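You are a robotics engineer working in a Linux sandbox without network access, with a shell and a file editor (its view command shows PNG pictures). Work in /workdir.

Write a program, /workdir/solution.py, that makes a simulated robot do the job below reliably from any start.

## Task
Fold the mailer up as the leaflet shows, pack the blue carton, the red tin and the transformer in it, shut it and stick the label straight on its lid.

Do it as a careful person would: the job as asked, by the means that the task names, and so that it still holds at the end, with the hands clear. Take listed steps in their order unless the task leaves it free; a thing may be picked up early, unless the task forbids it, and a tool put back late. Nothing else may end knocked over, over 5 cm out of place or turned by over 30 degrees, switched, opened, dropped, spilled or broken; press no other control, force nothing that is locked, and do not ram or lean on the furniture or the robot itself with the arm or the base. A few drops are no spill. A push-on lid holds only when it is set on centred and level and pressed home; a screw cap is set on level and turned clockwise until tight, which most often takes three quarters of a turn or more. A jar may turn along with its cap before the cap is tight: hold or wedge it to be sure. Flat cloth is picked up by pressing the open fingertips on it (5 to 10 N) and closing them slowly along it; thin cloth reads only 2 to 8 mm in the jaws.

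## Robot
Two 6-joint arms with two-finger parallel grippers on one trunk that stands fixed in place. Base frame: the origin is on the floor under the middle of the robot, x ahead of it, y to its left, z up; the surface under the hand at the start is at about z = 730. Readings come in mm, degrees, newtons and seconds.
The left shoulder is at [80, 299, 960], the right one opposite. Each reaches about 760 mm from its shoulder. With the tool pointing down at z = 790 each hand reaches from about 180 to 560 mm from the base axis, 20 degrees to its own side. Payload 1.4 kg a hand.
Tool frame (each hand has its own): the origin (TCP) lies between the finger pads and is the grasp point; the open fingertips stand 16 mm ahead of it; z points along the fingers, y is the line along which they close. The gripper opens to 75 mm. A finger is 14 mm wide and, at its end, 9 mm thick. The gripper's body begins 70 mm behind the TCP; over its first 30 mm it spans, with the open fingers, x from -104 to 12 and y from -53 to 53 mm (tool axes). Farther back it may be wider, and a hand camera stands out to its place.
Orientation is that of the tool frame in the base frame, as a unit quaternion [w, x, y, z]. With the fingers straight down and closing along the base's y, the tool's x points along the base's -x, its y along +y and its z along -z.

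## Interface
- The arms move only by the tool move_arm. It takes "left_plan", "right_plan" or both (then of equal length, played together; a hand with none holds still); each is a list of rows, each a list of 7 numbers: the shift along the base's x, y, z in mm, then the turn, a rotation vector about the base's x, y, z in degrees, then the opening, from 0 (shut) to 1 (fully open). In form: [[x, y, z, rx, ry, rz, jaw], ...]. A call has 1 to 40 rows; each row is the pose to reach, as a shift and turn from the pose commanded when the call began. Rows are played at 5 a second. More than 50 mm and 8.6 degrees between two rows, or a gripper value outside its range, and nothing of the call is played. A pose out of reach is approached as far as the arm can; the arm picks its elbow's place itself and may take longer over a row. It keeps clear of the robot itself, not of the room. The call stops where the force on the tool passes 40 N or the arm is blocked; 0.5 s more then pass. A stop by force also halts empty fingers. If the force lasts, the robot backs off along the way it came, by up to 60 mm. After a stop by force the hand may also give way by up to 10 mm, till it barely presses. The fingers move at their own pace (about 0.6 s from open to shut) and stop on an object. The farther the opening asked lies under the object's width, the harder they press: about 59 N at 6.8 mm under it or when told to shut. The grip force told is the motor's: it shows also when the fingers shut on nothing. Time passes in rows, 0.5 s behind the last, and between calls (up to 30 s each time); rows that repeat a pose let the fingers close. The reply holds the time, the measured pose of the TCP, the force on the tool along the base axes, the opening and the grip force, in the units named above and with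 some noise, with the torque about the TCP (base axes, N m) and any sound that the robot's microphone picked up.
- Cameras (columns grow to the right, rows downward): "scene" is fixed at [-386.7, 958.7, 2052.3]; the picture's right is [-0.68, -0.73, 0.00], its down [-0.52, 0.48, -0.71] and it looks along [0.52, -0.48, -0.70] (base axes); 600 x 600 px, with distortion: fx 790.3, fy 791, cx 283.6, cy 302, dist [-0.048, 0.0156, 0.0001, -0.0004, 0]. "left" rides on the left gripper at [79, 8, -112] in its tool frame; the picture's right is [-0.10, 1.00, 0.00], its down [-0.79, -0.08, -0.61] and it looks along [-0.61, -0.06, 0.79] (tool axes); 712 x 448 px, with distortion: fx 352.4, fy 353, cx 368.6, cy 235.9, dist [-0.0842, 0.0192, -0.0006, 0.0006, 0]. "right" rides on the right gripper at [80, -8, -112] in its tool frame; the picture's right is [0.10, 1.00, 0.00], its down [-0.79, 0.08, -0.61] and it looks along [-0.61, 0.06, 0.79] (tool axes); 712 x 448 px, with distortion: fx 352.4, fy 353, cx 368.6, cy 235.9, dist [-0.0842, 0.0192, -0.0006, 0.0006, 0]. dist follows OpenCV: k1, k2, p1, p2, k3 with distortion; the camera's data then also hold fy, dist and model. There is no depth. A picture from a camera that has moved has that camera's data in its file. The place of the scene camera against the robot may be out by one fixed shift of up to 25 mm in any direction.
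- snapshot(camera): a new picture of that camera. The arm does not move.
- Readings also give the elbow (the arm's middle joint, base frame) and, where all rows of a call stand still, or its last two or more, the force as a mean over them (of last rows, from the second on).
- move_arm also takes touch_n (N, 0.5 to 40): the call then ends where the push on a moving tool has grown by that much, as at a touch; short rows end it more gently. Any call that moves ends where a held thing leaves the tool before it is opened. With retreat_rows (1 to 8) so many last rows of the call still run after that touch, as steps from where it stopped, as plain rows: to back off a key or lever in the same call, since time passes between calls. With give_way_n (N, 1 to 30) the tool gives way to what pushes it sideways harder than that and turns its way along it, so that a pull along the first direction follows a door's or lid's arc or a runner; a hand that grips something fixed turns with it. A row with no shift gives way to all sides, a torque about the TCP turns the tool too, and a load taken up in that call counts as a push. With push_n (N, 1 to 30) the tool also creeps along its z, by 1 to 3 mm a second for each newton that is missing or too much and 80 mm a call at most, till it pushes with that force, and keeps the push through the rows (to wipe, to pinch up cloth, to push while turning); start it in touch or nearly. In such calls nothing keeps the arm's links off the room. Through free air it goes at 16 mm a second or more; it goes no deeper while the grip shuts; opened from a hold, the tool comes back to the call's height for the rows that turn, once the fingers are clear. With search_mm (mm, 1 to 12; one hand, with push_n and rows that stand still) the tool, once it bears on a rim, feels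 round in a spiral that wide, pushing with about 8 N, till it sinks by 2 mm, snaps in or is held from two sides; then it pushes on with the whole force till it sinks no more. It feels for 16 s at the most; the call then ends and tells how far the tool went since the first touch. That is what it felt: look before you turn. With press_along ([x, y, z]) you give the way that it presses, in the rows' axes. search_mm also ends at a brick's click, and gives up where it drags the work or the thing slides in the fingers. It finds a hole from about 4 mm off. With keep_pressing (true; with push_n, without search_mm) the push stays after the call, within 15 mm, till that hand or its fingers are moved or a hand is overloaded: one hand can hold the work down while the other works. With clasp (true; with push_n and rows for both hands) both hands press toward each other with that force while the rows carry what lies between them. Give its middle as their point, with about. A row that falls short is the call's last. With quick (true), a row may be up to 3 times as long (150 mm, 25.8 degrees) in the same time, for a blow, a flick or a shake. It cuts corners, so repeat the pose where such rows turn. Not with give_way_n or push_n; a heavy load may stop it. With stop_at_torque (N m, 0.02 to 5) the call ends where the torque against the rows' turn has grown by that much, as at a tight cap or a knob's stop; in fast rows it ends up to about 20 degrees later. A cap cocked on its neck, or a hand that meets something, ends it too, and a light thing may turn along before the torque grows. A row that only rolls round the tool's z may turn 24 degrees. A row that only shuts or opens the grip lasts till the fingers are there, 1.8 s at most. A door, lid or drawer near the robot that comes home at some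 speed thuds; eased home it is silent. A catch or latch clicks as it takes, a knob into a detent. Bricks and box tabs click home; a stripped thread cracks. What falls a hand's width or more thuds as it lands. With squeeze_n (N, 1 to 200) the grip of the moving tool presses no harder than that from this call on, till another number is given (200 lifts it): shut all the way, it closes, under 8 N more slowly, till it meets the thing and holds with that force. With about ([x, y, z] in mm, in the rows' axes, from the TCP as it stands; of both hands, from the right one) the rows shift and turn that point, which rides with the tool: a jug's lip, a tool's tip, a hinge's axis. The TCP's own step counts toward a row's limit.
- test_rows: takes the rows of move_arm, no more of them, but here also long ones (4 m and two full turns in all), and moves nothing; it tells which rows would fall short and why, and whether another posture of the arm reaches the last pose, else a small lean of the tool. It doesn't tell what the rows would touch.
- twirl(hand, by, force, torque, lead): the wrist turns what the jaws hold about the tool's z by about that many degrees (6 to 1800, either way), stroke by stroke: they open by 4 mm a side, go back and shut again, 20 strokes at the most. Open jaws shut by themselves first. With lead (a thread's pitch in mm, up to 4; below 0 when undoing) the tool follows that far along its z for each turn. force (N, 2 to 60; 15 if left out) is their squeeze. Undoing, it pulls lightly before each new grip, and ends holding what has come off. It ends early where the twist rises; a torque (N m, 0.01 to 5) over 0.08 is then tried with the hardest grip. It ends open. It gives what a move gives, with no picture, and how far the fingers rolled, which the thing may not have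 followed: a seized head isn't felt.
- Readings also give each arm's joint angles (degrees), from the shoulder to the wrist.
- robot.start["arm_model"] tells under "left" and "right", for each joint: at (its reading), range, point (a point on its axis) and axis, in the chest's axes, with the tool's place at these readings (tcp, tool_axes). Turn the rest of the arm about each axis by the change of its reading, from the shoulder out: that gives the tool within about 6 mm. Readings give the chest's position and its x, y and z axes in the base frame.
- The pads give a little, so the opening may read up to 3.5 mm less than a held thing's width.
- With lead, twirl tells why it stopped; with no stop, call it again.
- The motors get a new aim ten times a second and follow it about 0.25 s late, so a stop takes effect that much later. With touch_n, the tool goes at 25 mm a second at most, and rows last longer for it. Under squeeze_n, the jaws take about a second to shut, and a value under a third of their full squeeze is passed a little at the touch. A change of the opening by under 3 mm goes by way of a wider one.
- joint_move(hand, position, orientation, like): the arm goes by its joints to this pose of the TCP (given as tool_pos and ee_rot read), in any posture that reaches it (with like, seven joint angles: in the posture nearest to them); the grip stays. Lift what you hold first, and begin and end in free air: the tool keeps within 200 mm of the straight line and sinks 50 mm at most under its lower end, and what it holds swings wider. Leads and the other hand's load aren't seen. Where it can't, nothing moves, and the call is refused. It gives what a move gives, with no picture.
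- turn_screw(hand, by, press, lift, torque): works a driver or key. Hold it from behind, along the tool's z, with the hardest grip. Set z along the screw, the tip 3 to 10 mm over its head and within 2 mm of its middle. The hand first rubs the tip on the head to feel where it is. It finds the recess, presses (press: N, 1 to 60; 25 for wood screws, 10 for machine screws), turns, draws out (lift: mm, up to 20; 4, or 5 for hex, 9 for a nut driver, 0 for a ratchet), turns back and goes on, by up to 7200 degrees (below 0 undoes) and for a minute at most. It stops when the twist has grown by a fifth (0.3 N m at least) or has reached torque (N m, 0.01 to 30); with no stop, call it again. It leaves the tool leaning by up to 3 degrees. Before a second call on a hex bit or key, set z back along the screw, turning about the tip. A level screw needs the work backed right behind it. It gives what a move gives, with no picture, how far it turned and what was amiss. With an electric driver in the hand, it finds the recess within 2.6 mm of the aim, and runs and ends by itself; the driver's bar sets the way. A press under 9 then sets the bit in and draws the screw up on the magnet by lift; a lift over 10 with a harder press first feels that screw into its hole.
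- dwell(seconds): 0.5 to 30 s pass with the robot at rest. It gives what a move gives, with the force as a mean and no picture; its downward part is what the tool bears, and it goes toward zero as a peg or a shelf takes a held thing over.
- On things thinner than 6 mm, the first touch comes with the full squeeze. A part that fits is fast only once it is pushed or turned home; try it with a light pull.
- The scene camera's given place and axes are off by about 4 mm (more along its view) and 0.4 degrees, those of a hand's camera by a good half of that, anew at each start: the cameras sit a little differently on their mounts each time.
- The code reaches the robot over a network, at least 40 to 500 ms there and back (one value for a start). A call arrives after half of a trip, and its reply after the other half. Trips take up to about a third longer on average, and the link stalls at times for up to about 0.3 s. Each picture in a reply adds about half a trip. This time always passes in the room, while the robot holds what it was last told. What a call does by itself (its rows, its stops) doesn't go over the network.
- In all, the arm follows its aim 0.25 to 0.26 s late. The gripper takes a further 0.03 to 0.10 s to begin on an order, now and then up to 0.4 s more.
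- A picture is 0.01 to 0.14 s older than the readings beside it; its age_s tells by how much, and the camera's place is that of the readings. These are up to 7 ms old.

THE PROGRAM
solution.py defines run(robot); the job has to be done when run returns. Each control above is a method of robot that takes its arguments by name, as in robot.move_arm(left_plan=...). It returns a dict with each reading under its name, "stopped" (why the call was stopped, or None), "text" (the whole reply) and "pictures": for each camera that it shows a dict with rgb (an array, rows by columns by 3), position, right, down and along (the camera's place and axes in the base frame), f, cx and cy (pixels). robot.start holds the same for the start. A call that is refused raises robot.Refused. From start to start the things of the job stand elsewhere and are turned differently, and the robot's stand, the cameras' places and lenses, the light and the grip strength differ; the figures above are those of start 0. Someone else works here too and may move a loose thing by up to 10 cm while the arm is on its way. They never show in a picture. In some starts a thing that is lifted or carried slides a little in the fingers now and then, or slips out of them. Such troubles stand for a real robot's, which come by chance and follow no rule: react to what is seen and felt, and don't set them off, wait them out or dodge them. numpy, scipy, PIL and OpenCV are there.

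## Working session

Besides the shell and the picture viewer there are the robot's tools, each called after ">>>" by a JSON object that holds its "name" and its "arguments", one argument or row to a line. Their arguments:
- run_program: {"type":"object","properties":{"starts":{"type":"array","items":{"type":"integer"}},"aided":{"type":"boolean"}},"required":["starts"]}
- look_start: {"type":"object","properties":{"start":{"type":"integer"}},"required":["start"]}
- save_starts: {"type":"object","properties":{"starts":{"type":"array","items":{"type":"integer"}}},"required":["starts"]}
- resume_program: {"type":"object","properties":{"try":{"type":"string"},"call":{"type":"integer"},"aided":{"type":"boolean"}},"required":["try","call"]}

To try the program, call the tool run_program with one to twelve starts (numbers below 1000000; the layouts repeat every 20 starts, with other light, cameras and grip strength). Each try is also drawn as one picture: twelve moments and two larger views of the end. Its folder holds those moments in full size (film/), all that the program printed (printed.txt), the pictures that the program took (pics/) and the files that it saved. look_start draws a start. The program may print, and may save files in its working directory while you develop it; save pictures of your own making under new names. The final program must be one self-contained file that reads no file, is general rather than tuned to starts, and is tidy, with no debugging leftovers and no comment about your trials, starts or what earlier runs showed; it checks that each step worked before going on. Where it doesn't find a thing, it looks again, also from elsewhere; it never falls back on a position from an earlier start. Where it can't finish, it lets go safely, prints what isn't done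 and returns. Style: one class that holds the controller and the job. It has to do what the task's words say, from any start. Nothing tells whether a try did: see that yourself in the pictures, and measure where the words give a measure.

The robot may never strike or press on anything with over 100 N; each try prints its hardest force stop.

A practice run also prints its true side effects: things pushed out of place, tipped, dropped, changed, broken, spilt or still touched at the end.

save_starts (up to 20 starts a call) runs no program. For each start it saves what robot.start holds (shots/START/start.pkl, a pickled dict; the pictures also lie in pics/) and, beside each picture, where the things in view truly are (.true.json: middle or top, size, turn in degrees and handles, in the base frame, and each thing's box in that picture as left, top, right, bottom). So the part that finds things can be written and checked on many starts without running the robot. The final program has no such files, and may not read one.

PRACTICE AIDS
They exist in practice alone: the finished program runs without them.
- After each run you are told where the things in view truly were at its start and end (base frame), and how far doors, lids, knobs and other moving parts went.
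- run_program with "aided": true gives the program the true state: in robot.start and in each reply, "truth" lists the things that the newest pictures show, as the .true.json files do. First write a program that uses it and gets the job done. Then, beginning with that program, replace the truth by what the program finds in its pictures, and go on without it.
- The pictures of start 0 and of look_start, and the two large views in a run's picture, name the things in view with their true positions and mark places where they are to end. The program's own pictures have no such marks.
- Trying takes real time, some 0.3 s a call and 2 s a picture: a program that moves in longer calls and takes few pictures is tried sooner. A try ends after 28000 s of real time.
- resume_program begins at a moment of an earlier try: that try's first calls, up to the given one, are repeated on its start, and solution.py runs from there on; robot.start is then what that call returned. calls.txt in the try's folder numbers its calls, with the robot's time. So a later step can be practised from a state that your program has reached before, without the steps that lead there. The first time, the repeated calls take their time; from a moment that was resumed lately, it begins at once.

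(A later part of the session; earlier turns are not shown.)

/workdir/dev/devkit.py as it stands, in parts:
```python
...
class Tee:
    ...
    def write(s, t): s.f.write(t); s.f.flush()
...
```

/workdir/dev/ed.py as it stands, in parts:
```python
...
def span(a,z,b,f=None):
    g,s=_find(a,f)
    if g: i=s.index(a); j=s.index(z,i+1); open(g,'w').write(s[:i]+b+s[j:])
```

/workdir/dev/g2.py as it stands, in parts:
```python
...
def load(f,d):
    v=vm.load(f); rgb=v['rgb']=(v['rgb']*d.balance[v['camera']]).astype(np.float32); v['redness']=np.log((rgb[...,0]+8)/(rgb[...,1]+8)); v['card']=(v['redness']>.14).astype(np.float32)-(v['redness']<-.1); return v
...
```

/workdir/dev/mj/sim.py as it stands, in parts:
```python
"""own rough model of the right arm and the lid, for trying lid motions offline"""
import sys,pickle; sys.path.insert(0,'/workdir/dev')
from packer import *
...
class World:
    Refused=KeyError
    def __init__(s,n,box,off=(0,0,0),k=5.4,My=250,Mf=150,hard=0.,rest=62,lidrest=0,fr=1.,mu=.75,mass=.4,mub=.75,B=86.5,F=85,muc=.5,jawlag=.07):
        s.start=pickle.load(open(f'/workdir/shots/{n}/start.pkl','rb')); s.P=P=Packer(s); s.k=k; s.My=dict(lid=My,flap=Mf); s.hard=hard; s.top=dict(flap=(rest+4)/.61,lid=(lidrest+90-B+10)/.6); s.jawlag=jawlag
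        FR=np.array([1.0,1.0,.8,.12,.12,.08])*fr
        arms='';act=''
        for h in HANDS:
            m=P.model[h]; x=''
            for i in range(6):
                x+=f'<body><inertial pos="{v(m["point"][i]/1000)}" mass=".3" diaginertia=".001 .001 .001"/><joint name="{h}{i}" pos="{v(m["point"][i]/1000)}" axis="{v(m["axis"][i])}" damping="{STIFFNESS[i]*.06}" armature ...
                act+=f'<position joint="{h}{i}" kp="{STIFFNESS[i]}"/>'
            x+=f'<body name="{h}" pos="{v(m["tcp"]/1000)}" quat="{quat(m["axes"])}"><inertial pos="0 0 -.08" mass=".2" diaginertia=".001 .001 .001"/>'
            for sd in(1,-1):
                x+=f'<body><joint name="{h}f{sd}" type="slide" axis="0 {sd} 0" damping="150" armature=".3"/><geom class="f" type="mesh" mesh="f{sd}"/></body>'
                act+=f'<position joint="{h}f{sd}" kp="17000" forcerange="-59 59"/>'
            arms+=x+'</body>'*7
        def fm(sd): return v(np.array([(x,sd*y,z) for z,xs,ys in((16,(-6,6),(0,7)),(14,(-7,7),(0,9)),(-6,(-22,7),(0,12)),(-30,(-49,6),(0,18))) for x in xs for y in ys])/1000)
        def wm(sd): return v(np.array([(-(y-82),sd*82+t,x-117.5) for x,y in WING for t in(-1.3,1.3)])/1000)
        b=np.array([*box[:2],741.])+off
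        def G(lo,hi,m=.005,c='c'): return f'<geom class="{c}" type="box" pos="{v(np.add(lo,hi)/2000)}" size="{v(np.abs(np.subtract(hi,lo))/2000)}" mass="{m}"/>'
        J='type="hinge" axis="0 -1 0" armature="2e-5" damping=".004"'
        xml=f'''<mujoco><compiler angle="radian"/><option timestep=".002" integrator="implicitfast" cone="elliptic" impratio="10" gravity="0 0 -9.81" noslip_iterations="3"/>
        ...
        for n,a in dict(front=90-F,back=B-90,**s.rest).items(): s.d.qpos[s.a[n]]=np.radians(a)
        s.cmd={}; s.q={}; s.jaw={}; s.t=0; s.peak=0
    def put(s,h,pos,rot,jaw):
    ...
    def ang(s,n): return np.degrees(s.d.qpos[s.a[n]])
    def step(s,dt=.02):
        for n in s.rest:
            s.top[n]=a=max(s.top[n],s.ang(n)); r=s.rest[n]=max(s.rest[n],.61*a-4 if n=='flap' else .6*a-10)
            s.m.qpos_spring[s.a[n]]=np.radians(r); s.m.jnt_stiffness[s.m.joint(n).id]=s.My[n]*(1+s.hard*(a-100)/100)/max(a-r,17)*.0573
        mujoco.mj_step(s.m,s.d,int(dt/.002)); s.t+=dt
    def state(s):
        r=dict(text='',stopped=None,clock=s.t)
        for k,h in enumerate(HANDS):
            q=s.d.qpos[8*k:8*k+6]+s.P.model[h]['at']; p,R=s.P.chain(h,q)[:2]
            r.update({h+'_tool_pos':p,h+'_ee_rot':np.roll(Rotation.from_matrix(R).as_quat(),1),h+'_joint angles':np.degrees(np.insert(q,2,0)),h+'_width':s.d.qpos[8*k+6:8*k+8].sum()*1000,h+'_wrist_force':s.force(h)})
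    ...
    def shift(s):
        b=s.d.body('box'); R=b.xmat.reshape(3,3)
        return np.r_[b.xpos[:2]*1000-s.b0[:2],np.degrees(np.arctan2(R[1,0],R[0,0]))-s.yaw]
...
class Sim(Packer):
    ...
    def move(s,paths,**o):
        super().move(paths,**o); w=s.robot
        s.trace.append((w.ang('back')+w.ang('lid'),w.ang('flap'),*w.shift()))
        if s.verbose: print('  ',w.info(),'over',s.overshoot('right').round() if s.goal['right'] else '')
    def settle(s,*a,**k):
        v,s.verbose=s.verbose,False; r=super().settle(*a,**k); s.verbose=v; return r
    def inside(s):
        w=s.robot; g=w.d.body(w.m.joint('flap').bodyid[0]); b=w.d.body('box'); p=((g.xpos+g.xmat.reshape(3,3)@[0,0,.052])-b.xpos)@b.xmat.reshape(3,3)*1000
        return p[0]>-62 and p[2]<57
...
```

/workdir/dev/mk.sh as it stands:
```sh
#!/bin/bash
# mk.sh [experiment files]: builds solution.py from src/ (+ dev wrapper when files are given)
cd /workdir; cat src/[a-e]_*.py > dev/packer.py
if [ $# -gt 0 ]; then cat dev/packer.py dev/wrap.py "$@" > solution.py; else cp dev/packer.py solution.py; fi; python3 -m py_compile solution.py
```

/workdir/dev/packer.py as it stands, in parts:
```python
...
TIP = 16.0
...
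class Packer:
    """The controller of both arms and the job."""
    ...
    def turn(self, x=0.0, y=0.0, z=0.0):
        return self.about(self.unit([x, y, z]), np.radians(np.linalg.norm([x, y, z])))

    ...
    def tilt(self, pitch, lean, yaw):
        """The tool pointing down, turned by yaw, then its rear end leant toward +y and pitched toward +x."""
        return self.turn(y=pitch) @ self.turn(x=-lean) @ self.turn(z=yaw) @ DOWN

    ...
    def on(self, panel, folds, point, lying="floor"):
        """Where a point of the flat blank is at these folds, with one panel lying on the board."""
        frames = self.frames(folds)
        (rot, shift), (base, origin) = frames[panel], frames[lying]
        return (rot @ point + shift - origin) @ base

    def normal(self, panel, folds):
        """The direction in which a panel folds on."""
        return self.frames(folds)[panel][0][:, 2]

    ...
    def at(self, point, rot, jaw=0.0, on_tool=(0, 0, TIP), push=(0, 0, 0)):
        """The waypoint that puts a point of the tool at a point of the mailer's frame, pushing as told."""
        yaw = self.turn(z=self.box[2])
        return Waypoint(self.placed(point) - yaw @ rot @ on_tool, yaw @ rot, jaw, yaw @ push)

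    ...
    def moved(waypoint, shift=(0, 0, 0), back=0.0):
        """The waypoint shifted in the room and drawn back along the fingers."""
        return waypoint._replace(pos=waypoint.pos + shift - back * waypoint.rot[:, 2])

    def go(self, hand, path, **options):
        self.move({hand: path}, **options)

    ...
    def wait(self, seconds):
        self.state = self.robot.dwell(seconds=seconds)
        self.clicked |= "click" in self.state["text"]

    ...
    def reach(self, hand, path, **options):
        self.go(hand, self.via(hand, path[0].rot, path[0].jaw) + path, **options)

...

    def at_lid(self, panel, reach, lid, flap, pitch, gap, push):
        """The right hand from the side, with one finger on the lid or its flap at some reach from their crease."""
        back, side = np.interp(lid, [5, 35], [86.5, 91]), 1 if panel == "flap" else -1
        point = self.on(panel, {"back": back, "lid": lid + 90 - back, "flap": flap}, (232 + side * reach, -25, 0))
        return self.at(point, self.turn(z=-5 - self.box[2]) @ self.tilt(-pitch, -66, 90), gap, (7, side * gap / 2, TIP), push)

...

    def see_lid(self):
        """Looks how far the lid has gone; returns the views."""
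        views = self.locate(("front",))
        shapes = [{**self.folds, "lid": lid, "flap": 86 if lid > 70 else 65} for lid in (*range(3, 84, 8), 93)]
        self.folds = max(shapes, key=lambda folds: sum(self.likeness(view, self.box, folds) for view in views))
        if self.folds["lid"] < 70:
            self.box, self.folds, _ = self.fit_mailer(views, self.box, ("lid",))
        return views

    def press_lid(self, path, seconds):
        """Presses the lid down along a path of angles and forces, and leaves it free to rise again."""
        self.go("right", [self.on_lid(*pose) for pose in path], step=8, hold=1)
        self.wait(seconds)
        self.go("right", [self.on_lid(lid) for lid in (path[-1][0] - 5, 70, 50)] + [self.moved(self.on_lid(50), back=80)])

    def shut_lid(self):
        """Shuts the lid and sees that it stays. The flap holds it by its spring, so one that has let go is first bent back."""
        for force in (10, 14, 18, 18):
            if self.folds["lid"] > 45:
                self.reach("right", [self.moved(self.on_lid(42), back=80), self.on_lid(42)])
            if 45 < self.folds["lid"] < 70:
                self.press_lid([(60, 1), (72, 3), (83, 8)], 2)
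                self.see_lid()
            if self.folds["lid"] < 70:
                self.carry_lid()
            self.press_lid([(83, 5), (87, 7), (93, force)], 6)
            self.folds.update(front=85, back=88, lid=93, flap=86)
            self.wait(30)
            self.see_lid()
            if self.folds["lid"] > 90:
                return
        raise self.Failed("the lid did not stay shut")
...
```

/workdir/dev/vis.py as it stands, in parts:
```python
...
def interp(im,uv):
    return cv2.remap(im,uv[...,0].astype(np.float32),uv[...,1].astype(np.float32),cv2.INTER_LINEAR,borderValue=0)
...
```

```bash
cd /workdir; python3 - <<'E'
import sys; sys.path.insert(0,'/workdir/dev')
from ed import *
span("    def at_lid(self","    def see_lid(self",'''    def lid_folds(self, lid, flap=0.0):
        """The folds with the lid leaning this far from upright; it takes the back wall along at first."""
        back = np.interp(lid, [5, 35], [86.5, 91])
        return {"back": back, "lid": lid + 90 - back, "flap": flap}

    def on_flap(self, lid, flap, gap, push=(0, 0, 0), reach=38.0, slant=None):
        """The right hand astride the lid's ridge, with its front finger on the flap."""
        point = self.on("flap", self.lid_folds(lid, flap), (232 + reach, -25, 0))
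        pitch = max(-30, lid - (slant or 90 - flap / 2))
        return self.at(point, self.turn(z=-5 - self.box[2]) @ self.tilt(-pitch, -66, 90), gap, (7, gap / 2, TIP), push)

    def on_lid(self, lid, force=0.0):
        """The left hand's shut fingers on the lid."""
        folds = self.lid_folds(lid)
        return self.at(self.on("lid", folds, (204, 40, 0)), self.tilt(0, 40, -90), 0, (6, -5, TIP), force * self.normal("lid", folds))

    def lean_lid(self, rest, lid):
        """Leans the lid by its flap, pressing down so that the mailer neither slides nor tips."""
        gripped = min(rest + 16, lid)
        above = self.on_flap(rest, 38, 56, slant=30)
        self.reach("right", [self.moved(above, [0, -80, 30]), above])
        self.settle("right", self.on_flap(rest, 50, 56, slant=30))
        self.go("right", [self.on_flap(rest + share * (gripped - rest), flap, 56, (-0.3 * force, 0, -force), slant=30 + 16 * share)
                          for share, flap, force in ((0.06, 66, 0.4), (0.37, 78, 2), (0.7, 85, 3), (1, 88, 3.3))], step=10, hold=1)
        self.go("right", [self.on_flap(angle, 88, 56, (0, 0, -3)) for angle in np.linspace(gripped, lid, 5)[1:]], step=10, hold=1)

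    def tuck_flap(self):
        """The left hand bears on the lid while the right one pushes the flap in behind the front wall."""
        def pushed(lid, flap, force, reach=38.0):
            return self.on_flap(lid, flap, 68, force * self.normal("flap", self.lid_folds(lid, flap)), reach)

        self.lean_lid(self.folds["back"] + self.folds["lid"] - 90, 48)
        self.reach("left", [self.moved(self.on_lid(38), [0, 40, 50]), self.on_lid(38), self.on_lid(44)])
        self.go("left", [self.on_lid(48, 0.5), self.on_lid(52, 2)], step=8, hold=1)
        self.go("right", [pushed(52, flap, force) for flap, force in ((88, 2), (95, 2.4), (102, 2.8), (110, 3.2))], hold=1)
        for steps in (((57, 38), (62, 38)), ((66, 35), (70, 29))):
            self.move({"left": [self.on_lid(lid, 2.5) for lid, _ in steps],
                       "right": [pushed(lid, 110, 3.2, reach) for lid, reach in steps]}, step=10, hold=1)
        free = self.moved(pushed(70, 80, 0, 29), [0, 0, 5])
        self.move({"left": [self.on_lid(74, 4)], "right": [free]}, step=10)
        self.go("right", [self.moved(free, [0, 0, 15], back=80)])

''')
span("    def press_lid(self","    def shut_lid(self",'''    def press_lid(self, path, seconds):
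        """Presses the lid down along a path of angles and forces, and leaves it free to rise again."""
        self.go("left", [self.on_lid(*pose) for pose in path], step=8, hold=1)
        self.wait(seconds)
        self.go("left", [self.on_lid(lid) for lid in (path[-1][0] - 5, 70, 50)] + [self.moved(self.on_lid(50), back=80)])

''')
E
cat dev/ed.py; dev/mk.sh; cd dev/mj; sed -i 's/My=250,Mf=150/My=220,Mf=150/' sim.py; cat > t4.py <<'E'
from sim import *
for kw in (dict(),dict(lidrest=52,rest=52,My=160)):
    print(kw); s=Sim(0,**kw); s.tuck_flap(); s.go("left",[s.on_lid(83,5),s.on_lid(93,10)],step=8); print(s.inside())
E
python3 t4.py | grep -v "^   th-"
```

```text
import glob
def _find(a,f=None):
    hits=[(g,open(g).read()) for g in ([f] if f else sorted(glob.glob('/workdir/src/*.py')))]
    hits=[(g,s) for g,s in hits if a in s]
    if len(hits)!=1 or hits[0][1].count(a)!=1: print('NO UNIQUE MATCH',[(g,s.count(a)) for g,s in hits],repr(a[:70])); return None,None
    return hits[0]
def sub(a,b,f=None):
    g,s=_find(a,f)
    if g: open(g,'w').write(s.replace(a,b))
def span(a,z,b,f=None):
    g,s=_find(a,f)
    if g: i=s.index(a); j=s.index(z,i+1); open(g,'w').write(s[:i]+b+s[j:])
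{}
   th15 B91 f89 | lid d39 c-0.4 flap r38 c-0.8 | box [-0.  0.  0.] F [0.  0.2 2.7] w56.1 over [-4. -2. -3.]
   th49 B91 f89 | lid d39 c-0.6 flap r37 c-0.8 | box [ 0. -0. -0.] F [ 0.  -0.7  3.3] w56.3 over [ 0. -1. -2.]
   th49 B91 f89 | lid d39 c-0.6 flap r37 c-0.8 | box [ 0. -0. -0.] F [ 0.  -0.7  3.3] w56.3 over [ 0. -1. -2.]
   th53 B91 f80 | lid d38 c-0.5 flap r34 c-0.8 | box [ 0. -0. -0.] F [-1.7  0.6  1. ] w56.1 over [-4. -2. -6.]
   th54 B91 f105 | lid d51 c15.7 flap r37 c-0.8 | box [ 0. -0. -0.] F [-3.6 -1.4  1.2] w68.2 over [-3. -2. -3.]
   th63 B91 f106 | lid d51 c16.5 flap r37 c-0.8 | box [ 0.  0. -0.] F [-3.7 -1.   1. ] w68.2 over [-1. -2. -2.]
   th69 B91 f99 | lid d46 c17.1 flap r37 c-0.9 | box [1. 0. 0.] F [-3.8  0.5 -1.6] w68.2 over [-5. -1. -7.]
   th73 B91 f94 | lid d44 c21.7 flap r17 c9.1 | box [1. 0. 0.] F [0. 0. 0.] w68.0 over [-0.  0. -1.]
   th74 B91 f94 | lid d12 c61.5 flap r26 c39.3 | box [1. 0. 0.] F [0. 0. 0.] w68.0 over [1. 1. 1.]
   th93 B91 f87 | lid d38 c91.6 flap r71 c28.2 | box [1. 0. 0.] F [0. 0. 0.] w68.0 over [1. 1. 1.]
True
{'lidrest': 52, 'rest': 52, 'My': 160}
   th58 B88 f52 | lid d2 c33.8 flap r29 c19.9 | box [-0. -0.  0.] F [0. 0. 0.] w56.0 over [-0. -2. -1.]
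   th62 B87 f56 | lid d33 c2.4 flap r27 c-0.8 | box [-0. -0.  0.] F [-0.5  0.   0.3] w56.0 over [ -9.  -4. -10.]
   th62 B86 f56 | lid d33 c2.5 flap r27 c-0.8 | box [-0. -0.  0.] F [-0.6  0.2  0.3] w56.0 over [ -8.  -4. -10.]
   th62 B86 f56 | lid d33 c2.6 flap r27 c-0.8 | box [-0. -0.  0.] F [-0.6  0.1  0.3] w56.0 over [ -8.  -4. -10.]
   th62 B86 f56 | lid d33 c2.6 flap r27 c-0.8 | box [-0. -0.  0.] F [-0.6  0.1  0.3] w56.0 over [ -8.  -4. -10.]
   th62 B84 f76 | lid d43 c20.4 flap r25 c-1.0 | box [4. 0. 1.] F [-3.7 -1.2  1.3] w68.2 over [-3. -1. -2.]
   th71 B84 f74 | lid d41 c22.3 flap r25 c-1.0 | box [6. 1. 1.] F [-3.5 -1.2  0.9] w68.2 over [-1. -1. -1.]
   th74 B84 f72 | lid d35 c27.9 flap r24 c-1.1 | box [7. 1. 1.] F [-3.4 -1.3  1. ] w68.1 over [ 1. -0.  1.]
   th77 B91 f52 | lid d39 c24.2 flap r20 c5.0 | box [7. 1. 1.] F [0. 0. 0.] w68.0 over [-0.  0. -1.]
   th77 B91 f52 | lid d7 c65.2 flap r7 c55.5 | box [7. 1. 1.] F [0. 0. 0.] w68.0 over [1. 1. 1.]
   th89 B91 f51 | lid d24 c87.2 flap r26 c69.3 | box [7. 1. 1.] F [0. 0. 0.] w68.0 over [1. 1. 1.]
False
```

```bash
cd /workdir/dev/mj; python3 - <<'E'
t=open('sim.py').read()
t=t.replace("        mujoco.mj_step(s.m,s.d,int(dt/.002)); s.t+=dt\n","""        mujoco.mj_step(s.m,s.d,int(dt/.002)); s.t+=dt
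        g=s.d.body(s.m.joint('flap').bodyid[0]); b=s.d.body('box'); p=((g.xpos+g.xmat.reshape(3,3)@[0,0,.052])-b.xpos)@b.xmat.reshape(3,3)*1000
        if 57<p[2]<63: s.tipx=min(s.tipx,p[0])
        s.fmax=max(s.fmax,s.ang('flap')); s.tilt=max(s.tilt,np.degrees(np.arccos(min(1,b.xmat[8]))))
""").replace("s.t=0; s.peak=0","s.t=0; s.tipx=0; s.fmax=0; s.tilt=0")
t=t.replace("lid=(lidrest+90-B+10)/.6)","lid=(lidrest+90-B+10)/.6 if lidrest<20 else 85)").replace("r=s.rest[n]=max(s.rest[n],.61*a-4 if n=='flap' else .6*a-10)","r=s.rest[n]=max(s.rest[n],.61*a-4 if n=='flap' else .6*a-10)")
open('sim.py','w').write(t)
E
cat > mc.py <<'E'
from sim import *
from multiprocessing import Pool
def draw(i,retry=False):
    r=np.random.default_rng(i); u=r.uniform
    kw=dict(off=np.array([u(-4,4),u(-3,3),u(-3,3)]),My=u(170,290),Mf=u(110,200),rest=u(58,78),fr=u(.6,1.8),mu=u(.6,1.),mass=u(.28,.45),mub=u(.55,.8),F=u(83,88),jawlag=u(.03,.3),lidrest=u(-4,0))
    if retry: kw.update(lidrest=u(48,56),rest=u(48,58),My=u(130,220))
    return i%4,kw
def one(a):
    cls,i,retry,P=a; n,kw=draw(i,retry); s=cls(n,**kw); s.verbose=False; s.P=P
    s.folds['lid']=(kw['lidrest'] if retry else -2)+3.5
    try: s.job()
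    except Packer.Failed as e: return 0,-99,0,0,0
    w=s.robot; return s.inside(),w.tipx,w.fmax,np.hypot(*w.shift()[:2]),w.tilt
def mc(cls,P=None,N=24,retry=False):
    with Pool(2) as p: R=np.array(p.map(one,[(cls,i,retry,P) for i in range(N)]),float)
    print(P,'ok %d/%d'%(R[:,0].sum(),N),'tipx',np.percentile(R[:,1],[0,10,50,100]),'fmax',np.percentile(R[:,2],[0,50,90,100]),'shift',np.percentile(R[:,3],[50,90,100]),'tilt %.1f'%R[:,4].max(),'bad',np.where(R[:,0]==0)[0][:8],flush=True)
    return R
class Cur(Sim):
    def job(s): s.tuck_flap(); s.go("left",[s.on_lid(83,5),s.on_lid(93,10)],step=8)
if __name__=='__main__': mc(Cur,N=40)
E
export OMP_NUM_THREADS=1 OPENBLAS_NUM_THREADS=1; time python3 mc.py
```

```text
None ok 40/40 tipx [-63.3 -61.3 -54.2 -45.4] fmax [ 99.1 108.6 113.8 117.8] shift [0.7 3.  5.9] tilt 0.1 bad []
real	0m59.089s
user	1m52.899s
sys	0m0.453s
```

```bash
cd /workdir/dev/mj; cat > t5.py <<'E'
from mc import *
class V(Sim):
    def job(self):
        P=dict(f=110,F=3.2,servo=0,th=52,r=38,lead=0,th0=48,Fl=2); P.update(self.P or {})
        def pushed(lid, flap, force, reach=P['r']):
            return self.on_flap(lid, flap, 68, force * self.normal("flap", self.lid_folds(lid, flap)), reach)
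        self.lean_lid(self.folds["back"] + self.folds["lid"] - 90, P['th0'])
        th=P['th']; f=P['f']; F=P['F']
        self.reach("left", [self.moved(self.on_lid(38), [0, 40, 50]), self.on_lid(38), self.on_lid(44)])
        self.go("left", [self.on_lid(th-4, 0.5), self.on_lid(th, P['Fl'])], step=8, hold=1)
        path=[pushed(th, flap, force) for flap, force in zip(np.linspace(88,f,4),np.linspace(2,F,4))]
        lag=np.zeros(3)
        if P['servo']:
            self.go("right",path,hold=1); lag=self.settle("right",path[-1],tolerance=1.5,tries=2)
            lag=lag; force=0
        else: self.go("right",path,hold=1)
        for steps in (((57, P['r']), (62, P['r'])), ((66, 35), (70, 29))):
            self.move({"left": [self.on_lid(lid, 2.5) for lid, _ in steps],
                       "right": [self.moved(pushed(lid, f, 0 if P['servo'] else F, reach),lag) for lid, reach in steps]}, step=10, hold=1)
        free = self.moved(pushed(70, 80, 0, 29), [0, 0, 5])
        self.move({"left": [self.on_lid(74, 4)], "right": [free]}, step=10)
        self.go("right", [self.moved(free, [0, 0, 15], back=80)])
        self.go("left",[self.on_lid(83,5),self.on_lid(93,10)],step=8)
if __name__=='__main__':
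    for P in (dict(f=114,F=4),dict(f=112,F=4,servo=1),dict(f=116,F=4.5)): mc(V,P,N=32)
E
export OMP_NUM_THREADS=1 OPENBLAS_NUM_THREADS=1; time python3 t5.py
```

```text
{'f': 114, 'F': 4} ok 32/32 tipx [-61.4 -55.5 -49.4 -40.1] fmax [103.5 113.7 119.8 123.7] shift [0.7 5.2 8.8] tilt 0.1 bad []
{'f': 112, 'F': 4, 'servo': 1} ok 32/32 tipx [-67.3 -58.7 -55.1 -47.3] fmax [101.5 110.6 116.  120.7] shift [1.4 4.7 9.8] tilt 0.1 bad []
{'f': 116, 'F': 4.5} ok 32/32 tipx [-60.  -53.1 -46.5 -37.1] fmax [105.5 116.9 123.5 127.1] shift [ 1.   6.4 10.3] tilt 0.1 bad []
real	2m14.777s
user	4m14.255s
sys	0m0.976s
```

```bash
cd /workdir; grep -v "look l\|look r" runs/106_start24/log.txt | grep -n "red\|FAILED\|== step" | cut -c1-220 | tail -22; cat src/e_pack.py
```

```text
1:== step 0 finding the mailer call 0 clock 0 real 0
7:== step 1 the front wall call 82 clock 102 real 231
27:== step 2 the back wall call 102 clock 167 real 338
37:== step 3 the right ears call 118 clock 216 real 403
50:== step 4 the right wall call 138 clock 256 real 449
93:== step 5 the left wall call 191 clock 373 real 584
134:== step 6 packing the goods call 244 clock 512 real 979
142:  fit red  [319.1 276.5   6.2] [-19.8   0.8  18.9] q 0.88 err [10.  -3.5 -0.8] -35
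169:#290 pick:18 red (733,449,740 y4 t0) l e(1,2,-3) F(-2,-1,2) w66.7
171:  fit red  [342.2 277.4  13.4] [-33.5   5.3  38.2] q 0.64 err [-30.2   4.9  14.4] -38
175:  fit red  [371.9 271.1   8.1] [-8.8  0.7  3.1] q 0.84 err [-0.1  0.3  9.1] -13
180:  fit red  [376.5 268.1   3. ] [-13.8   0.1   0.9] q 0.84 err [ 4.6 -2.4  4. ] -18
185:  fit red  [364.7 270.9   6.3] [2.9 0.7 2.1] q 0.80 err [-7.3 -0.2  7.3] -1
189:  fit red  [372.1 268.9   3.4] [-11.5   0.6   1.3] q 0.77 err [ 0.2 -1.8  4.4] -15
193:  fit red  [370.5 270.8   8.6] [-3.6  0.4  3.5] q 0.84 err [-1.5  0.   9.6] -8
198:  fit red  [373.6 264.7   2.2] [-8.9  0.2  0.8] q 0.85 err [ 2.  -6.   3.2] -13
203:  fit red  [370.7 270.5   9.3] [-10.2   0.4   3.8] q 0.84 err [-1.2 -0.3 10.3] -14
205:FAILED Failed("the red tin lies out of the hand's reach") check:894 < pick:1458 < pack:1525 < pack_goods:1541 < work:1772 < main:1797
    # ---- the goods

    def fit_good(self, name, views, near, least=0.3):
        """A good's pose from views of it near a place, or from a pose that is about right; None where they disagree.

        It is taken to lie flat unless it reaches over the board's edge or does not look flat."""
        good = GOODS[name]
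        x, y = near[:2] - self.home[:2]
        z = BOARD_Z + good.half_size[2] + CARD * np.all(np.abs(self.local(near[:3])[:2]) < (57, 84))
        yaws = range(0, 360, 30) if len(good.parts) > 1 and len(near) == 3 else [0]
        spread, yaw = ((8, 8, 3, 12, 5, 5), 0) if len(near) == 3 else ((4, 4, 3, 5, 5, 5), near[3])
        for loose in (0, 1)[int(x > 275 or y > 360):]:
            start = near if loose and len(near) > 3 else np.r_[near[:2], z, yaw, 0, 0]
            pose, quality = self.fit_thing(views, good.parts, start, np.multiply(spread, (1, 1, loose, 1, loose, loose)), yaws)
            if quality > least:
                return pose
        return None

    def find_good(self, name):
        """Looks for a good where it was last seen, then all over the left side of the board and in the mailer."""
        colour, z = GOODS[name].parts[0].colour, BOARD_Z + 14
        places = [self.goods.pop(name)[:3]] if name in self.goods else []
        places += [self.placed([x, y, 14], self.home) for x, y in ((170, 260), (270, 160), (30, 290), (280, 340), (-60, 170))]
        for place in places + [self.placed([0, 0, 14])] + places:
            for _ in range(3):
                view = self.peek("left", place, (260, 300, 340))
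                aimed, place = place, self.spot(view, colour, z, place, 260)
                if place is None or np.linalg.norm(place - aimed) < 35:
                    break
            pose = None if place is None else self.fit_good(name, [view], place)
            if pose is not None:
                self.goods[name] = pose
                return
        raise self.Failed(f"the {name} was not found")

    def grasps(self, name):
        """The ways to grip a good, the plainest first. Skewed or rolled jaws straighten it as they close."""
        good, pose, found = GOODS[name], self.goods[name], []
        square = len(good.parts) > 1
        for turn, skew, roll, pitch in product(range(0, 360, 90 if square else 15), (0, 10, -10, 20, -20)[:5 if square else 1],
                                               (0, 9, -9), range(good.pitches[0] % 6 + 6, 76, 6)):
            heading, width = (pose[3] + turn + skew + 180) % 360 - 180, 2 * good.half_size[turn % 180 == 0]
            if abs(heading) < 125:
                awkward = abs(heading) / 10 + abs(pitch - np.clip(pitch, *good.pitches)) + 1.5 * abs(skew) + 3 * abs(roll)
                found.append((awkward, Grasp(self.turn(z=turn + skew) @ self.turn(x=roll), pitch, width,
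                                             min(WIDE, width + 17 + abs(skew) / 2), 1 + abs(roll) / 4)))
        return [grasp for _, grasp in sorted(found, key=lambda pair: pair[0])]

    def over(self, name, grasp, up):
        """The open hand at some height on its way down to a good; far to the left it comes in under the bench."""
        pose = self.goods[name]
        frame = self.attitude(pose) @ grasp.turn
        rot, away = frame @ self.tilt(-grasp.pitch, 0, 0), np.interp(up, [20, 55], [0, 0.6]) * max(0, pose[1] - self.home[1] - 285)
        return Waypoint(pose[:3] + frame @ [-GOODS[name].offset, 0, grasp.height] - rot @ GRIP + [0, -away, up], rot, grasp.jaw)

    def pick(self, name, blocked, confirmed):
        """Grips a good and lifts it; returns the tool's pitch on it and where it sits in the hand, or None.

        A last look from close by has to show it in its place, unless that place is confirmed already.
        The tool's orientation is added to the blocked ones where it meets something on the way down."""
        def over(up, jaw=None):
            return self.over(name, grasp, up)._replace(jaw=grasp.jaw if jaw is None else jaw)

        def room_of(choice):
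            if any(np.linalg.norm(self.turn_between(rot, self.over(name, choice, 0).rot)) < 20 for rot in blocked):
                return -99
            return min(self.room("left", self.over(name, choice, up), boxes) for up in (0, 20, 45, 80))

        boxes = self.obstacles(but=name)
        room, grasp = self.best(self.grasps(name), room_of)
        self.check(room > -6, f"the {name} lies out of the hand's reach")
        try:
            self.travel("left", over(80))
            lag = self.settle("left", over(40), tolerance=1.5, tries=2)
            pose = self.fit_good(name, [self.look("left")], self.goods[name])
            if pose is not None and np.linalg.norm(pose[:3] - self.goods[name][:3]) < 12:
                self.goods[name] = pose
            elif not confirmed:
                self.go("left", [over(80)])
                return None
            self.go("left", [self.moved(over(up), lag) for up in (35, 20, 0)], step=8, hold=1)
            self.check(self.pose("left")[0][2] - over(0).pos[2] < 6, "the hand stopped short")
        except self.Failed:
            blocked.append(over(0).rot)
            self.go("left", [self.moved(self.here("left"), [0, -10, 25]), over(80)])
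            self.resync()
            return None
        self.go("left", [self.moved(over(0, 0), lag)], hold=5, squeeze_n=30)
        pos, rot = self.pose("left")
        if abs(self.width("left") + 1 - grasp.width) > 5:
            self.go("left", [self.moved(over(0), lag)] * 2 + [over(up) for up in (20, 45, 80)], squeeze_n=200)
            return None
        self.go("left", [over(up, 0) for up in (20, 45, 80)], step=20)
        return grasp.pitch, (self.goods[name][:3] - pos) @ rot * [1, 0, 1]

    def stow(self, name, pitch, held):
        """Sets a good down in its place in the mailer, or beside it for a new grip where this one does not suit.

        Tells whether it was then seen in its place."""
        good, width = GOODS[name], self.width("left")
        (x, y), tool, lean, rest = good.slot, np.clip(pitch, *good.pitches), -good.slot[1] / 5, CARD
        if abs(pitch - tool) > 13:
            others = [self.local(pose[:3])[:2] for other, pose in self.goods.items() if other != name]
            x, y = max(((20, 225), (120, 240), (20, 300)), key=lambda spot: min(110, *np.linalg.norm(np.subtract(others, spot), axis=1)))
            tool, lean, rest = np.clip(pitch, 15, 47), 0, 0
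        rest += good.half_size[2] + 0.5 + 0.6 * good.half_size[0] * (abs(self.sin(pitch - tool)) + abs(self.sin(lean)))

        def put(ahead, z, jaw=0.0):
            return self.at([x + ahead, y, z], self.turn(x=-lean) @ self.tilt(-tool, 0, 0), jaw, held)

        self.travel("left", put(-26, 130), holding=name, hold=2)
        if self.width("left") < width - 6 or width < 20:
            return False
        lag = self.settle("left", put(-6, 80), tolerance=1.5, tries=2)
        self.go("left", [self.moved(put(*place), lag) for place in ((-6, 45), (-5, rest + 6))], step=15)
        self.go("left", [self.moved(put(0, rest), lag)], step=3, hold=1)
        self.go("left", [self.moved(put(*place, width + 6), lag) for place in [(0, rest)] * 3 + [(-3, 35), (-4, 90), (-26, 130)]],
                squeeze_n=200)
        self.goods[name] = np.r_[self.placed([x, y, rest]), self.box[2], 0, 0]
        self.travel("left", self.lookout("left"))
        views = self.locate(("lid",))
        pose = self.fit_good(name, [views[int(y > 0)]], self.goods[name][:3], least=0.18) if (x, y) == good.slot else None
        if pose is not None:
            self.goods[name] = pose
        return pose is not None

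    def stowed(self, name):
        """Whether a good lies flat in its place, clear of where the lid's flap and wings go."""
        good, pose = GOODS[name], self.goods[name]
        corners = self.local(np.vstack([part.corners for part in good.parts]) @ self.attitude(pose).T + pose[:3])
        return (np.abs(self.local(pose[:3])[:2] - good.slot).max() < 16 and corners[:, 0].min() > -51
                and np.abs(corners[:, 1]).max() < 76 and corners[:, 2].max() < 34)

    def pack(self, name):
        blocked, confirmed = [], False
        for _ in range(7):
            if not self.stowed(name):
                place, grip = self.goods[name][:3], self.pick(name, blocked, confirmed)
                if not (grip and self.stow(name, *grip)):
                    self.find_good(name)
                confirmed = np.linalg.norm(self.goods[name][:3] - place) < 6
        self.check(self.stowed(name), f"the {name} could not be packed")

    def pack_goods(self):
        self.reach("right", [self.lookout("right")])
        middle = self.placed([170, 260, 14], self.home)
        view = self.peek("left", middle, (340,))
        self.see_bench(view)
        spots = {name: self.spot(view, good.parts[0].colour, middle[2], middle, 260) for name, good in GOODS.items()}
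        self.goods = {name: np.r_[spot, 0, 0, 0] for name, spot in spots.items() if spot is not None}
        for name in reversed(GOODS):
            self.find_good(name)
        for name in GOODS:
            self.pack(name)
        self.travel("left", self.lookout("left"))

    # ---- the label

    def see_label(self, place, yaw):
        """The pose of the label where it lies level around a place, or None."""
        view = self.peek("right", place, (220, 260))
        place = self.spot(view, "white", place[2], place, 110)
        if place is None:
            return None
        pose, quality = self.fit_thing([view], LABEL, np.r_[place, yaw, 0, 0], (4, 4, 0, 4, 0, 0))
        return pose if quality > 0.5 else None

    def take_label(self):
        """Pinches the end of the label that overhangs its feeder, and peels it off."""
        def grip(ahead, up, jaw=0.0):
            turn = self.turn(z=pose[3])
            rot = turn @ self.tilt(-60, 0, 90)
            return Waypoint(pose[:3] + turn @ [ahead - 45, 0, up] - TIP * rot[:, 2], rot, jaw)

        poses = (self.see_label(self.placed([x, y, 75], self.home), self.home[2])
                 for x, y in ((170, -275), (120, -220), (200, -320), (170, -275)))
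        pose = next((pose for pose in poses if pose is not None), None)
        self.check(pose is not None, "the label was not found on its feeder")
        self.go("right", [grip(-50, 100, 30), grip(-35, 45, 30), grip(-25, 12, 30)])
        lag = self.settle("right", grip(11, 0, 30))
        self.go("right", [self.moved(grip(11, 0, jaw), lag) for jaw in (15, 0)], hold=4)
        self.go("right", [grip(9, 10), grip(4, 25), grip(-5, 50), grip(-20, 80)], step=8)

    def label_in_hand(self):
        """Shows the label to the left camera; returns its turn in the jaws and the place of its held end there, or None."""
        rot, tip = self.tilt(-50, 0, 90), self.placed([-20, LABEL_AT[1], 150])
        self.go("right", [Waypoint(tip + [0, 0, 20] - TIP * rot[:, 2], rot, 0), Waypoint(tip - TIP * rot[:, 2], rot, 0)])
        self.go("left", [self.gaze(tip + [75, -12, -24], self.tilt(-6, 12, -90), 280)._replace(jaw=0)], hold=1)
        pos, rot = self.pose("right")
        start = np.r_[pos + TIP * rot[:, 2] + self.turn(y=46) @ [34, 0, 0], 0, 0, 46]
        pose, quality = self.fit_thing([self.look("left")], LABEL, start, (3, 4, 0, 5, 0, 3))
        self.go("left", [self.lookout("left")._replace(jaw=0)])
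        return (pose[3], (pose[:3] - 34 * self.attitude(pose)[:, 0] - pos) @ rot * [1, 0, 1]) if quality > 0.4 else None

    def lay_label(self, skew, held):
        """Sets the label's far end on the lid, bends the rest down after it, and pins it while the sticky finger lets go."""
        def grip(x, z, jaw=0.0):
            return self.at([x, LABEL_AT[1], z], self.tilt(-50, 0, 90) @ self.turn(y=skew), jaw, held)

        along, path = (np.arange(50) + 0.5) / 50, []
        for slope, loose in ((46, 79), (36, 79), (26, 79), (16, 79), (8, 79), (0, 79), (0, 50), (0, 35)):
            bend = slope + (40 - slope) * along ** 2
            path.append((LABEL_AT[0] - 34 + loose * (1 - self.cos(bend).mean()), 61.5 + loose * self.sin(bend).mean()))
        lag = self.settle("right", grip(path[0][0], path[0][1] + 6))
        x, z = path[-1]
        self.go("right", [self.moved(grip(*p), lag) for p in path], step=5, hold=1)
        self.hold_down("left", (LABEL_AT[0] + 22, LABEL_AT[1]), self.tilt(14, 24, -90), 75, force=8, level=60)
        self.go("right", [self.moved(grip(x, z + 2, 7.5), lag), self.moved(grip(x, z + 5, 15), lag)], hold=2)
        self.go("right", [grip(x - 8, z + 5, 15), grip(x - 20, z + 8, 15), grip(x - 22, z + 30, 15)], step=5)
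        self.go("left", [self.moved(self.here("left"), [0, 0, z]) for z in (0, 15)] + [self.lookout("left")._replace(jaw=0)])
        self.go("right", [grip(-40, 140, 15), self.lookout("right")])

    def label_on_lid(self, views):
        """Whether the views show the label straight in its place."""
        pose, quality = self.fit_thing(views, LABEL, np.r_[self.placed([*LABEL_AT, 60]), self.box[2], 0, 0], (4, 4, 0, 4, 0, 0))
        return quality > 0.5 and abs(pose[3] - self.box[2]) < 5 and np.linalg.norm(self.local(pose[:3])[:2] - LABEL_AT) < 12

    def press_label(self):
        """Dabs the label down all over with both fingertips, from its middle line outward."""
        def tip(x, jaw, z, force=0.0):
            return self.at([LABEL_AT[0] + x, LABEL_AT[1], z], self.tilt(-3, 0, 0), jaw, (4, 0, TIP), (0, 0, -force))

        self.go("right", [self.parked("right")])
        self.reach("left", [tip(0, 0, 115), tip(37, 0, 75)])
        for jaw, way in ((0, -1), (26, 1), (52, -1)):
            self.go("left", [tip(x, jaw, z, force) for x in way * np.linspace(-37, 37, 6)
                             for z, force in ((69, 0), (64, 0), (60, 4), (59.5, 6), (59.5, 6), (69, 0), (69, 0))])
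        self.go("left", [tip(-20, 52, 130)])

    def stick_label(self):
        for _ in range(3):
            self.take_label()
            grip = self.label_in_hand()
            if grip:
                break
        self.check(grip, "the label did not come off its feeder")
        for _ in range(3):
            if grip:
                self.lay_label(*grip)
                grip = not self.label_on_lid(self.locate()) and self.label_in_hand()
        self.press_label()
        views = self.see_lid()
        self.check(self.folds["lid"] > 90, "the lid came open again")
        self.check(self.label_on_lid(views), "the label does not lie straight in its place")

    # ---- the job

    def steps(self):
        return [("finding the mailer", self.calibrate), ("the front wall", self.raise_front), ("the back wall", self.raise_back),
                ("the right ears", self.fold_right_ears), ("the right wall", self.fold_right_side),
                ("the left wall", self.fold_left_side), ("packing the goods", self.pack_goods),
                ("the lid's wings", self.fold_wings), ("the tuck flap", self.crease_flap),
                ("shutting the lid", self.shut_lid), ("the label", self.stick_label)]

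    def withdraw(self):
        """Lets go and takes both hands up and away."""
        for hand in HANDS:
            for path in ([self.here(hand, max(30, self.width(hand)))] * 3,
                         [self.moved(self.here(hand, max(30, self.width(hand))), [0, 0, 60], back=50)], [self.parked(hand)]):
                try:
                    self.go(hand, path, squeeze_n=200)
                except (self.Failed, self.robot.Refused):
                    pass

    def work(self):
        steps = self.steps()
        for k, (name, step) in enumerate(steps):
            try:
                step()
            except (self.Failed, self.robot.Refused) as reason:
                print(f"Stopped: {reason}. Not done: {', '.join(name for name, _ in steps[k:])}.")
                self.withdraw()
                return
        self.both(lambda hand: [self.parked(hand)])
        print("The mailer is folded, packed, shut and labelled.")


def run(robot):
    Packer(robot).work()
```

```bash
cd /workdir; grep -v "look l\|look r" runs/106_start24/log.txt | sed -n '134,176p' | cut -c1-200; python3 - <<'E'
import json
for n in range(20):
    T={t['name']:t for t in json.load(open(f'/workdir/shots/{n}/pics/000_scene.true.json'))['things']}
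    m=T['mailer']['centre']
    print(n,' '.join('%s(%d,%d,%d t%d)'%(k[:4],T[k]['centre'][0]-m[0],T[k]['centre'][1]-m[1],T[k]['centre'][2],T[k]['tilt']) for k in('blue carton','red tin','transformer') if k in T))
E
```

```text
== step 6 packing the goods call 244 clock 512 real 979
#245 pack_goods:1 r e(-1,-0,-1) F(-2,-0,-0) w75.0
  travel #2 r9
#246 pack_goods:3 l e(1,2,-0) F(-4,-2,-2) w74.9
  bench 383.0 abs 548
#250 find_good:7 l e(1,0,0) F(4,1,0) w74.9
  fit tran [ 89.  333.2  11. ] [314.   0.   0.] q 0.67 err [4.9 1.2 0. ] -1
#254 find_good:7 l e(2,-1,-3) F(-1,-0,1) w74.9
  fit red  [319.1 276.5   6.2] [-19.8   0.8  18.9] q 0.88 err [10.  -3.5 -0.8] -35
#258 find_good:7 l e(1,0,1) F(1,-0,-1) w74.9
  unsteady find_good:7 3
  fit blue [220.7 208.1  11. ] [160.5   0.    0. ] q 0.75 err [ 6.  -0.7  0. ] -0
  grasp h-19 p36 r10 #0
#264 pick:17 l e(2,-0,0) F(5,2,-1) w74.9
#265 pick:18 l e(1,-1,-2) F(-1,-0,2) w74.9
#266 pick:18 l e(2,-1,-0) F(-3,-1,1) w74.9
#267 pick:18 l e(0,-1,-1) F(-4,-0,2) w74.9
  fit blue [218.7 207.1  11. ] [160.1   0.    0. ] q 0.79 err [ 3.9 -1.8  0. ] -1
#271 pick:25 l e(1,-0,-1) F(0,-1,1) w74.9
#272 pick:32 l e(0,-0,-1) F(0,0,0) w54.2
#273 pick:37 blue(577,378,828 y161 t0) l e(1,-1,4) F(-0,-0,-2) w54.2
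  travel #3 r34
#274 stow:15 blue(372,188,873 y-177 t7) l e(-0,1,1) F(-2,2,-1) w54.2
#275 stow:18 blue(391,193,822 y-176 t7) l e(1,-3,1) F(-1,0,0) w54.2
#276 stow:18 blue(394,191,823 y-176 t7) l e(-1,-1,1) F(-2,1,0) w54.2
#277 stow:18 l e(-2,-1,1) F(0,-0,-2) w54.2
#278 stow:19 blue(393,191,767 y-176 t7) l e(0,-1,-1) F(-0,-1,1) w54.2
#279 stow:20 blue(396,191,759 y-176 t7) l e(1,-2,0) F(-1,0,0) w54.2
#280 stow:21 blue(397,192,755 y-176 t0) l e(-2,2,2) F(1,1,-2) w60.2
#281 stow:24 l e(0,-1,-0) F(-2,-1,-1) w75.0
#282 locate:3 l e(0,-1,-0) F(-1,-0,-0) w75.0 r e(-0,-0,-1) F(-1,0,-0) w75.0
  located [389.  149.9   3.3] err [-0.7 -0.9 -0. ] n 401 lid 1
  fit blue [21.3 30.8 13.6] [182.5   0.    0. ] q 0.68 err [-0.2 -2.9 -0.4] -2
  grasp h-4 p59 r7 #49
#289 pick:17 l e(2,1,1) F(-3,-1,-0) w66.7
#290 pick:18 red (733,449,740 y4 t0) l e(1,2,-3) F(-2,-1,2) w66.7
#291 pick:18 l e(1,2,-3) F(-1,0,2) w66.7
  fit red  [342.2 277.4  13.4] [-33.5   5.3  38.2] q 0.64 err [-30.2   4.9  14.4] -38
#295 pick:23 l e(-0,1,-1) F(6,2,-1) w66.7
#296 find_good:7 l e(-1,1,2) F(4,0,-2) w74.8
#300 find_good:7 l e(-2,2,2) F(7,1,0) w74.8
  fit red  [371.9 271.1   8.1] [-8.8  0.7  3.1] q 0.84 err [-0.1  0.3  9.1] -13
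  grasp h21 p53 roll r4 #213
0 blue(231,262,752 t0) red (117,262,751 t0) tran(259,131,752 t0)
1 blue(201,303,752 t0) red (90,333,751 t0) tran(99,263,752 t0)
2 blue(212,323,752 t0) red (309,307,746 t13) tran(259,116,752 t0)
3 blue(236,290,752 t0) red (267,192,751 t0) tran(50,302,752 t0)
4 blue(205,214,752 t0) red (293,291,749 t23) tran(67,329,752 t0)
5 blue(292,342,751 t15) red (206,237,751 t0) tran(282,218,752 t0)
6 blue(196,324,752 t0) red (274,268,751 t0) tran(271,194,752 t0)
7 blue(47,313,752 t0) red (149,224,751 t0) tran(298,303,748 t17)
8 blue(88,289,752 t0) red (269,171,751 t0) tran(159,193,752 t0)
9 blue(221,238,752 t0) red (46,264,751 t0) tran(221,304,752 t0)
10 blue(231,344,752 t0) red (88,279,751 t0) tran(264,117,752 t0)
11 blue(269,132,752 t0) red (288,321,750 t26) tran(147,196,752 t0)
12 blue(225,336,752 t0) red (36,285,751 t0) tran(215,217,752 t0)
13 blue(296,301,749 t16) red (140,232,751 t0) tran(75,345,752 t0)
14 blue(149,312,752 t0) red (258,216,751 t0) tran(56,283,752 t0)
15 blue(31,298,752 t0) red (289,270,751 t0) tran(125,188,752 t0)
16 blue(150,201,752 t0) red (264,335,751 t0) tran(118,309,752 t0)
17 blue(190,308,752 t0) red (276,261,751 t0) tran(46,260,752 t0)
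18 blue(214,348,752 t0) red (194,193,751 t0) tran(271,137,752 t0)
19 blue(240,181,752 t0) red (119,201,751 t0) tran(21,280,752 t0)
```

```bash
cd /workdir; grep -v "look l\|look r" runs/106_start24/log.txt | sed -n '176,206p' | cut -c1-200; grep -n "def fit_thing" -A50 src/c_vision.py; grep -n "def attitude" -A6 src/c_vision.py;  grep -n "def peek" -B12 -A22 src/c_vision.py
```

```text
  grasp h21 p53 roll r4 #213
#304 pick:17 l e(4,2,4) F(5,2,-0) w67.1
#305 pick:18 l e(1,1,0) F(-7,-2,1) w67.1
#306 pick:18 l e(1,0,-1) F(-2,0,1) w67.1
  fit red  [376.5 268.1   3. ] [-13.8   0.1   0.9] q 0.84 err [ 4.6 -2.4  4. ] -18
#310 pick:25 l e(-5,1,-9) F(-4,-0,5) w67.1
#311 pick:29 l e(1,1,4) F(-2,-1,-1) w67.1
#312 find_good:7 l e(1,0,5) F(-0,-0,-2) w75.0
  unsteady find_good:7 3
  fit red  [364.7 270.9   6.3] [2.9 0.7 2.1] q 0.80 err [-7.3 -0.2  7.3] -1
  grasp h2 p53 roll r9 #197
#318 pick:17 l e(-1,1,-0) F(5,1,-0) w67.2
#319 pick:18 l e(-0,1,0) F(-4,-1,0) w67.2
  fit red  [372.1 268.9   3.4] [-11.5   0.6   1.3] q 0.77 err [ 0.2 -1.8  4.4] -15
#323 pick:25 l e(-4,1,-7) F(-2,0,2) w67.2
#324 pick:29 l e(-1,1,-0) F(6,2,-1) w67.2
#325 find_good:7 l e(-0,1,2) F(0,0,-0) w74.8
  fit red  [370.5 270.8   8.6] [-3.6  0.4  3.5] q 0.84 err [-1.5  0.   9.6] -8
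  grasp h26 p59 roll r0 #310
#329 pick:17 l e(1,-1,-1) F(6,1,-0) w67.1
#330 pick:18 l e(0,0,-3) F(-1,-0,1) w67.1
#331 pick:18 l e(0,0,-3) F(0,-0,1) w67.1
  fit red  [373.6 264.7   2.2] [-8.9  0.2  0.8] q 0.85 err [ 2.  -6.   3.2] -13
#335 pick:25 l e(-5,-2,-16) F(-10,-1,16) w66.8
#336 pick:29 l e(1,2,3) F(-3,-1,-1) w67.2
#337 find_good:7 l e(-1,0,1) F(2,1,0) w75.1
  unsteady find_good:7 3
  fit red  [370.7 270.5   9.3] [-10.2   0.4   3.8] q 0.84 err [-1.2 -0.3 10.3] -14
  grasp h49 p59 roll r-9 #342
FAILED Failed("the red tin lies out of the hand's reach") check:894 < pick:1458 < pack:1525 < pack_goods:1541 < work:1772 < main:1797
real 1766 s
265:    def fit_thing(self, views, parts, pose, spread, yaws=(0,)):
266-        """The pose near a given one in which a thing's drawing agrees best with the views, and how well, up to 1."""
267-        random, spread = np.random.default_rng(0), np.array(spread, float)
268-        weight = np.array([0, 0, 1, 0, 1, 1]) / (spread + 1e-6)
269-
270-        def cost(trial):
271-            return 4 * np.sum(((trial - pose) * weight) ** 2) - sum(self.agreement(v, parts, trial)[0] for v in views)
272-
273-        def refine(mean, spread, rounds, count):
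274-            for _ in range(rounds):
275-                best = np.array(sorted(mean + spread * random.standard_normal((count, 6)), key=cost)[:count // 5])
276-                mean, spread = best.mean(0), 0.6 * spread + 0.4 * np.sqrt(np.mean((best - mean) ** 2, 0))
277-            return mean
278-
279-        rough = min((refine(pose + [0, 0, 0, yaw, 0, 0], spread, 5, 25) for yaw in yaws), key=cost)
280-        found = refine(rough, 0.6 * spread, 16, 40)
281-        score, weight_of_pixels = np.transpose([self.agreement(v, parts, found) for v in views])
282-        return found, np.min(score / (weight_of_pixels + 100))
283-
284-    # ---- calibration, with the flat blank as the target
285-
286-    def spot_blank(self, views):
287-        """A rough place of the flat blank: the best match of its shape, card inside, mat around."""
288-        cell = 4.0
289-        xs, ys = np.arange(0, 950, cell), np.arange(-350, 600, cell)
290-        evidence = sum(np.clip(self.plan_view(v, v["redness"], xs, ys, BOARD_Z + CARD) / 0.2, -1, 1) for v in views)
291-        best = (-np.inf, None)
292-        for yaw in range(-30, 31, 3):
293-            shape, kernel = np.zeros((130, 140), np.uint8), np.ones((11, 11), np.uint8)
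294-            for panel in PANELS.values():
295-                corners = np.array(panel.outline) @ self.turn(z=yaw)[:2, :2].T / cell + [45, 70]
296-                cv2.fillPoly(shape, [np.round(corners[:, ::-1]).astype(np.int32)], 1)
297-            rim, ring = shape - cv2.erode(shape, kernel), cv2.dilate(shape, kernel) - shape
298-            score = cv2.matchTemplate(evidence, (rim / rim.sum() - ring / ring.sum()).astype(np.float32), cv2.TM_CCORR)
299-            i, j = np.unravel_index(score.argmax(), score.shape)
300-            best = max(best, (score[i, j], (xs[i + 45], ys[j + 70], float(yaw))))
301-        return np.array(best[1])
302-
303-    def match_blank(self, view):
304-        """Adds the blank's edges to a view whose pose is only roughly known; tells whether enough of them agree."""
305-        pos, rot = view["pos"], view["rot"]
306-        for reach in (30, 20, 12, 6, 3):
307-            edges = self.edges(view, self.box, {}, reach, (pos, rot))
308-            if len(edges[0]) < 40:
309-                return False
310-            pull = np.repeat([1, 3], 3) * (0.01 if reach < 10 else 0.1)
311-            fit = least_squares(
312-                lambda x: np.r_[self.misfit(view, edges, self.box, {}, (pos + x[:3], self.turn(*x[3:]) @ rot)), x * pull],
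313-                np.zeros(6), loss="cauchy", f_scale=max(0.5, reach / 5))
314-            pos, rot = pos + fit.x[:3], self.turn(*fit.x[3:]) @ rot
315-        close = np.abs(fit.fun[:-6]) < 1.2
242:    def attitude(self, pose):
243-        """The orientation in a thing's pose: x, y, z, yaw, and its tip about the room's x and y."""
244-        return self.turn(pose[4], pose[5]) @ self.turn(z=pose[3])
245-
246-    def agreement(self, view, parts, pose):
247-        """The sum over a thing's drawn pixels of how well their colours agree with the view, and their weight."""
248-        rot = self.attitude(pose)
69-            cv2.fillConvexPoly(mask, cv2.convexHull(np.round(8 * pixels.reshape(-1, 2)).astype(np.int32)), 1, shift=3)
70-        return mask
71-
72-    def plan_view(self, view, image, xs, ys, z):
73-        """The picture as seen from above, on a grid in the level plane at height z."""
74-        x, y = np.meshgrid(xs, ys, indexing="ij")
75-        return self.sample(image, self.project(view, np.stack([x, y, np.full(x.shape, z)], -1)))
76-
77-    def gaze(self, target, rot, distance):
78-        """The waypoint from which a hand's camera sees the target just beyond the fingertips."""
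79-        return Waypoint(target - rot @ (np.array([79, 0, -112]) + distance * np.array([-0.42, 0, 0.91])), rot, WIDE)
80-
81:    def peek(self, hand, target, distances, but=None):
82-        """A view of a target, from a place where the hand has room and nothing stands in between."""
83-        boxes, side = self.obstacles(but), SIDE[hand]
84-
85-        def room_of(waypoint):
86-            ray = waypoint.pos + waypoint.rot @ [79, 0, -112] - target
87-            sight = np.c_[target + np.outer(np.linspace(50 / np.linalg.norm(ray), 1, 12), ray), np.full(12, 22)]
88-            room = self.room(hand, waypoint, boxes, 36)
89-            return min(room if room > 3 else room - 100, self.gap(sight, boxes))
90-
91-        goals = (self.gaze(target, self.turn(z=side * yaw) @ self.tilt(pitch, 0, 0), distance)
92-                 for pitch, distance, yaw in product((-8, -25, -42), distances, (0, -30, 30, -60, 60, -90)))
93-        self.travel(hand, self.best(goals, room_of, enough=8)[1], hold=1)
94-        return self.look(hand)
95-
96-    # ---- seeing the mailer
97-
98-    def outline_marks(self):
99-        """Points along each panel's outline on the flat blank: panel, place, and the directions along and out."""
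100-        marks = []
101-        for index, panel in enumerate(PANELS.values()):
102-            outline = np.c_[panel.outline, np.zeros(len(panel.outline))]
103-            for a, b in zip(outline, np.roll(outline, -1, 0)):
```

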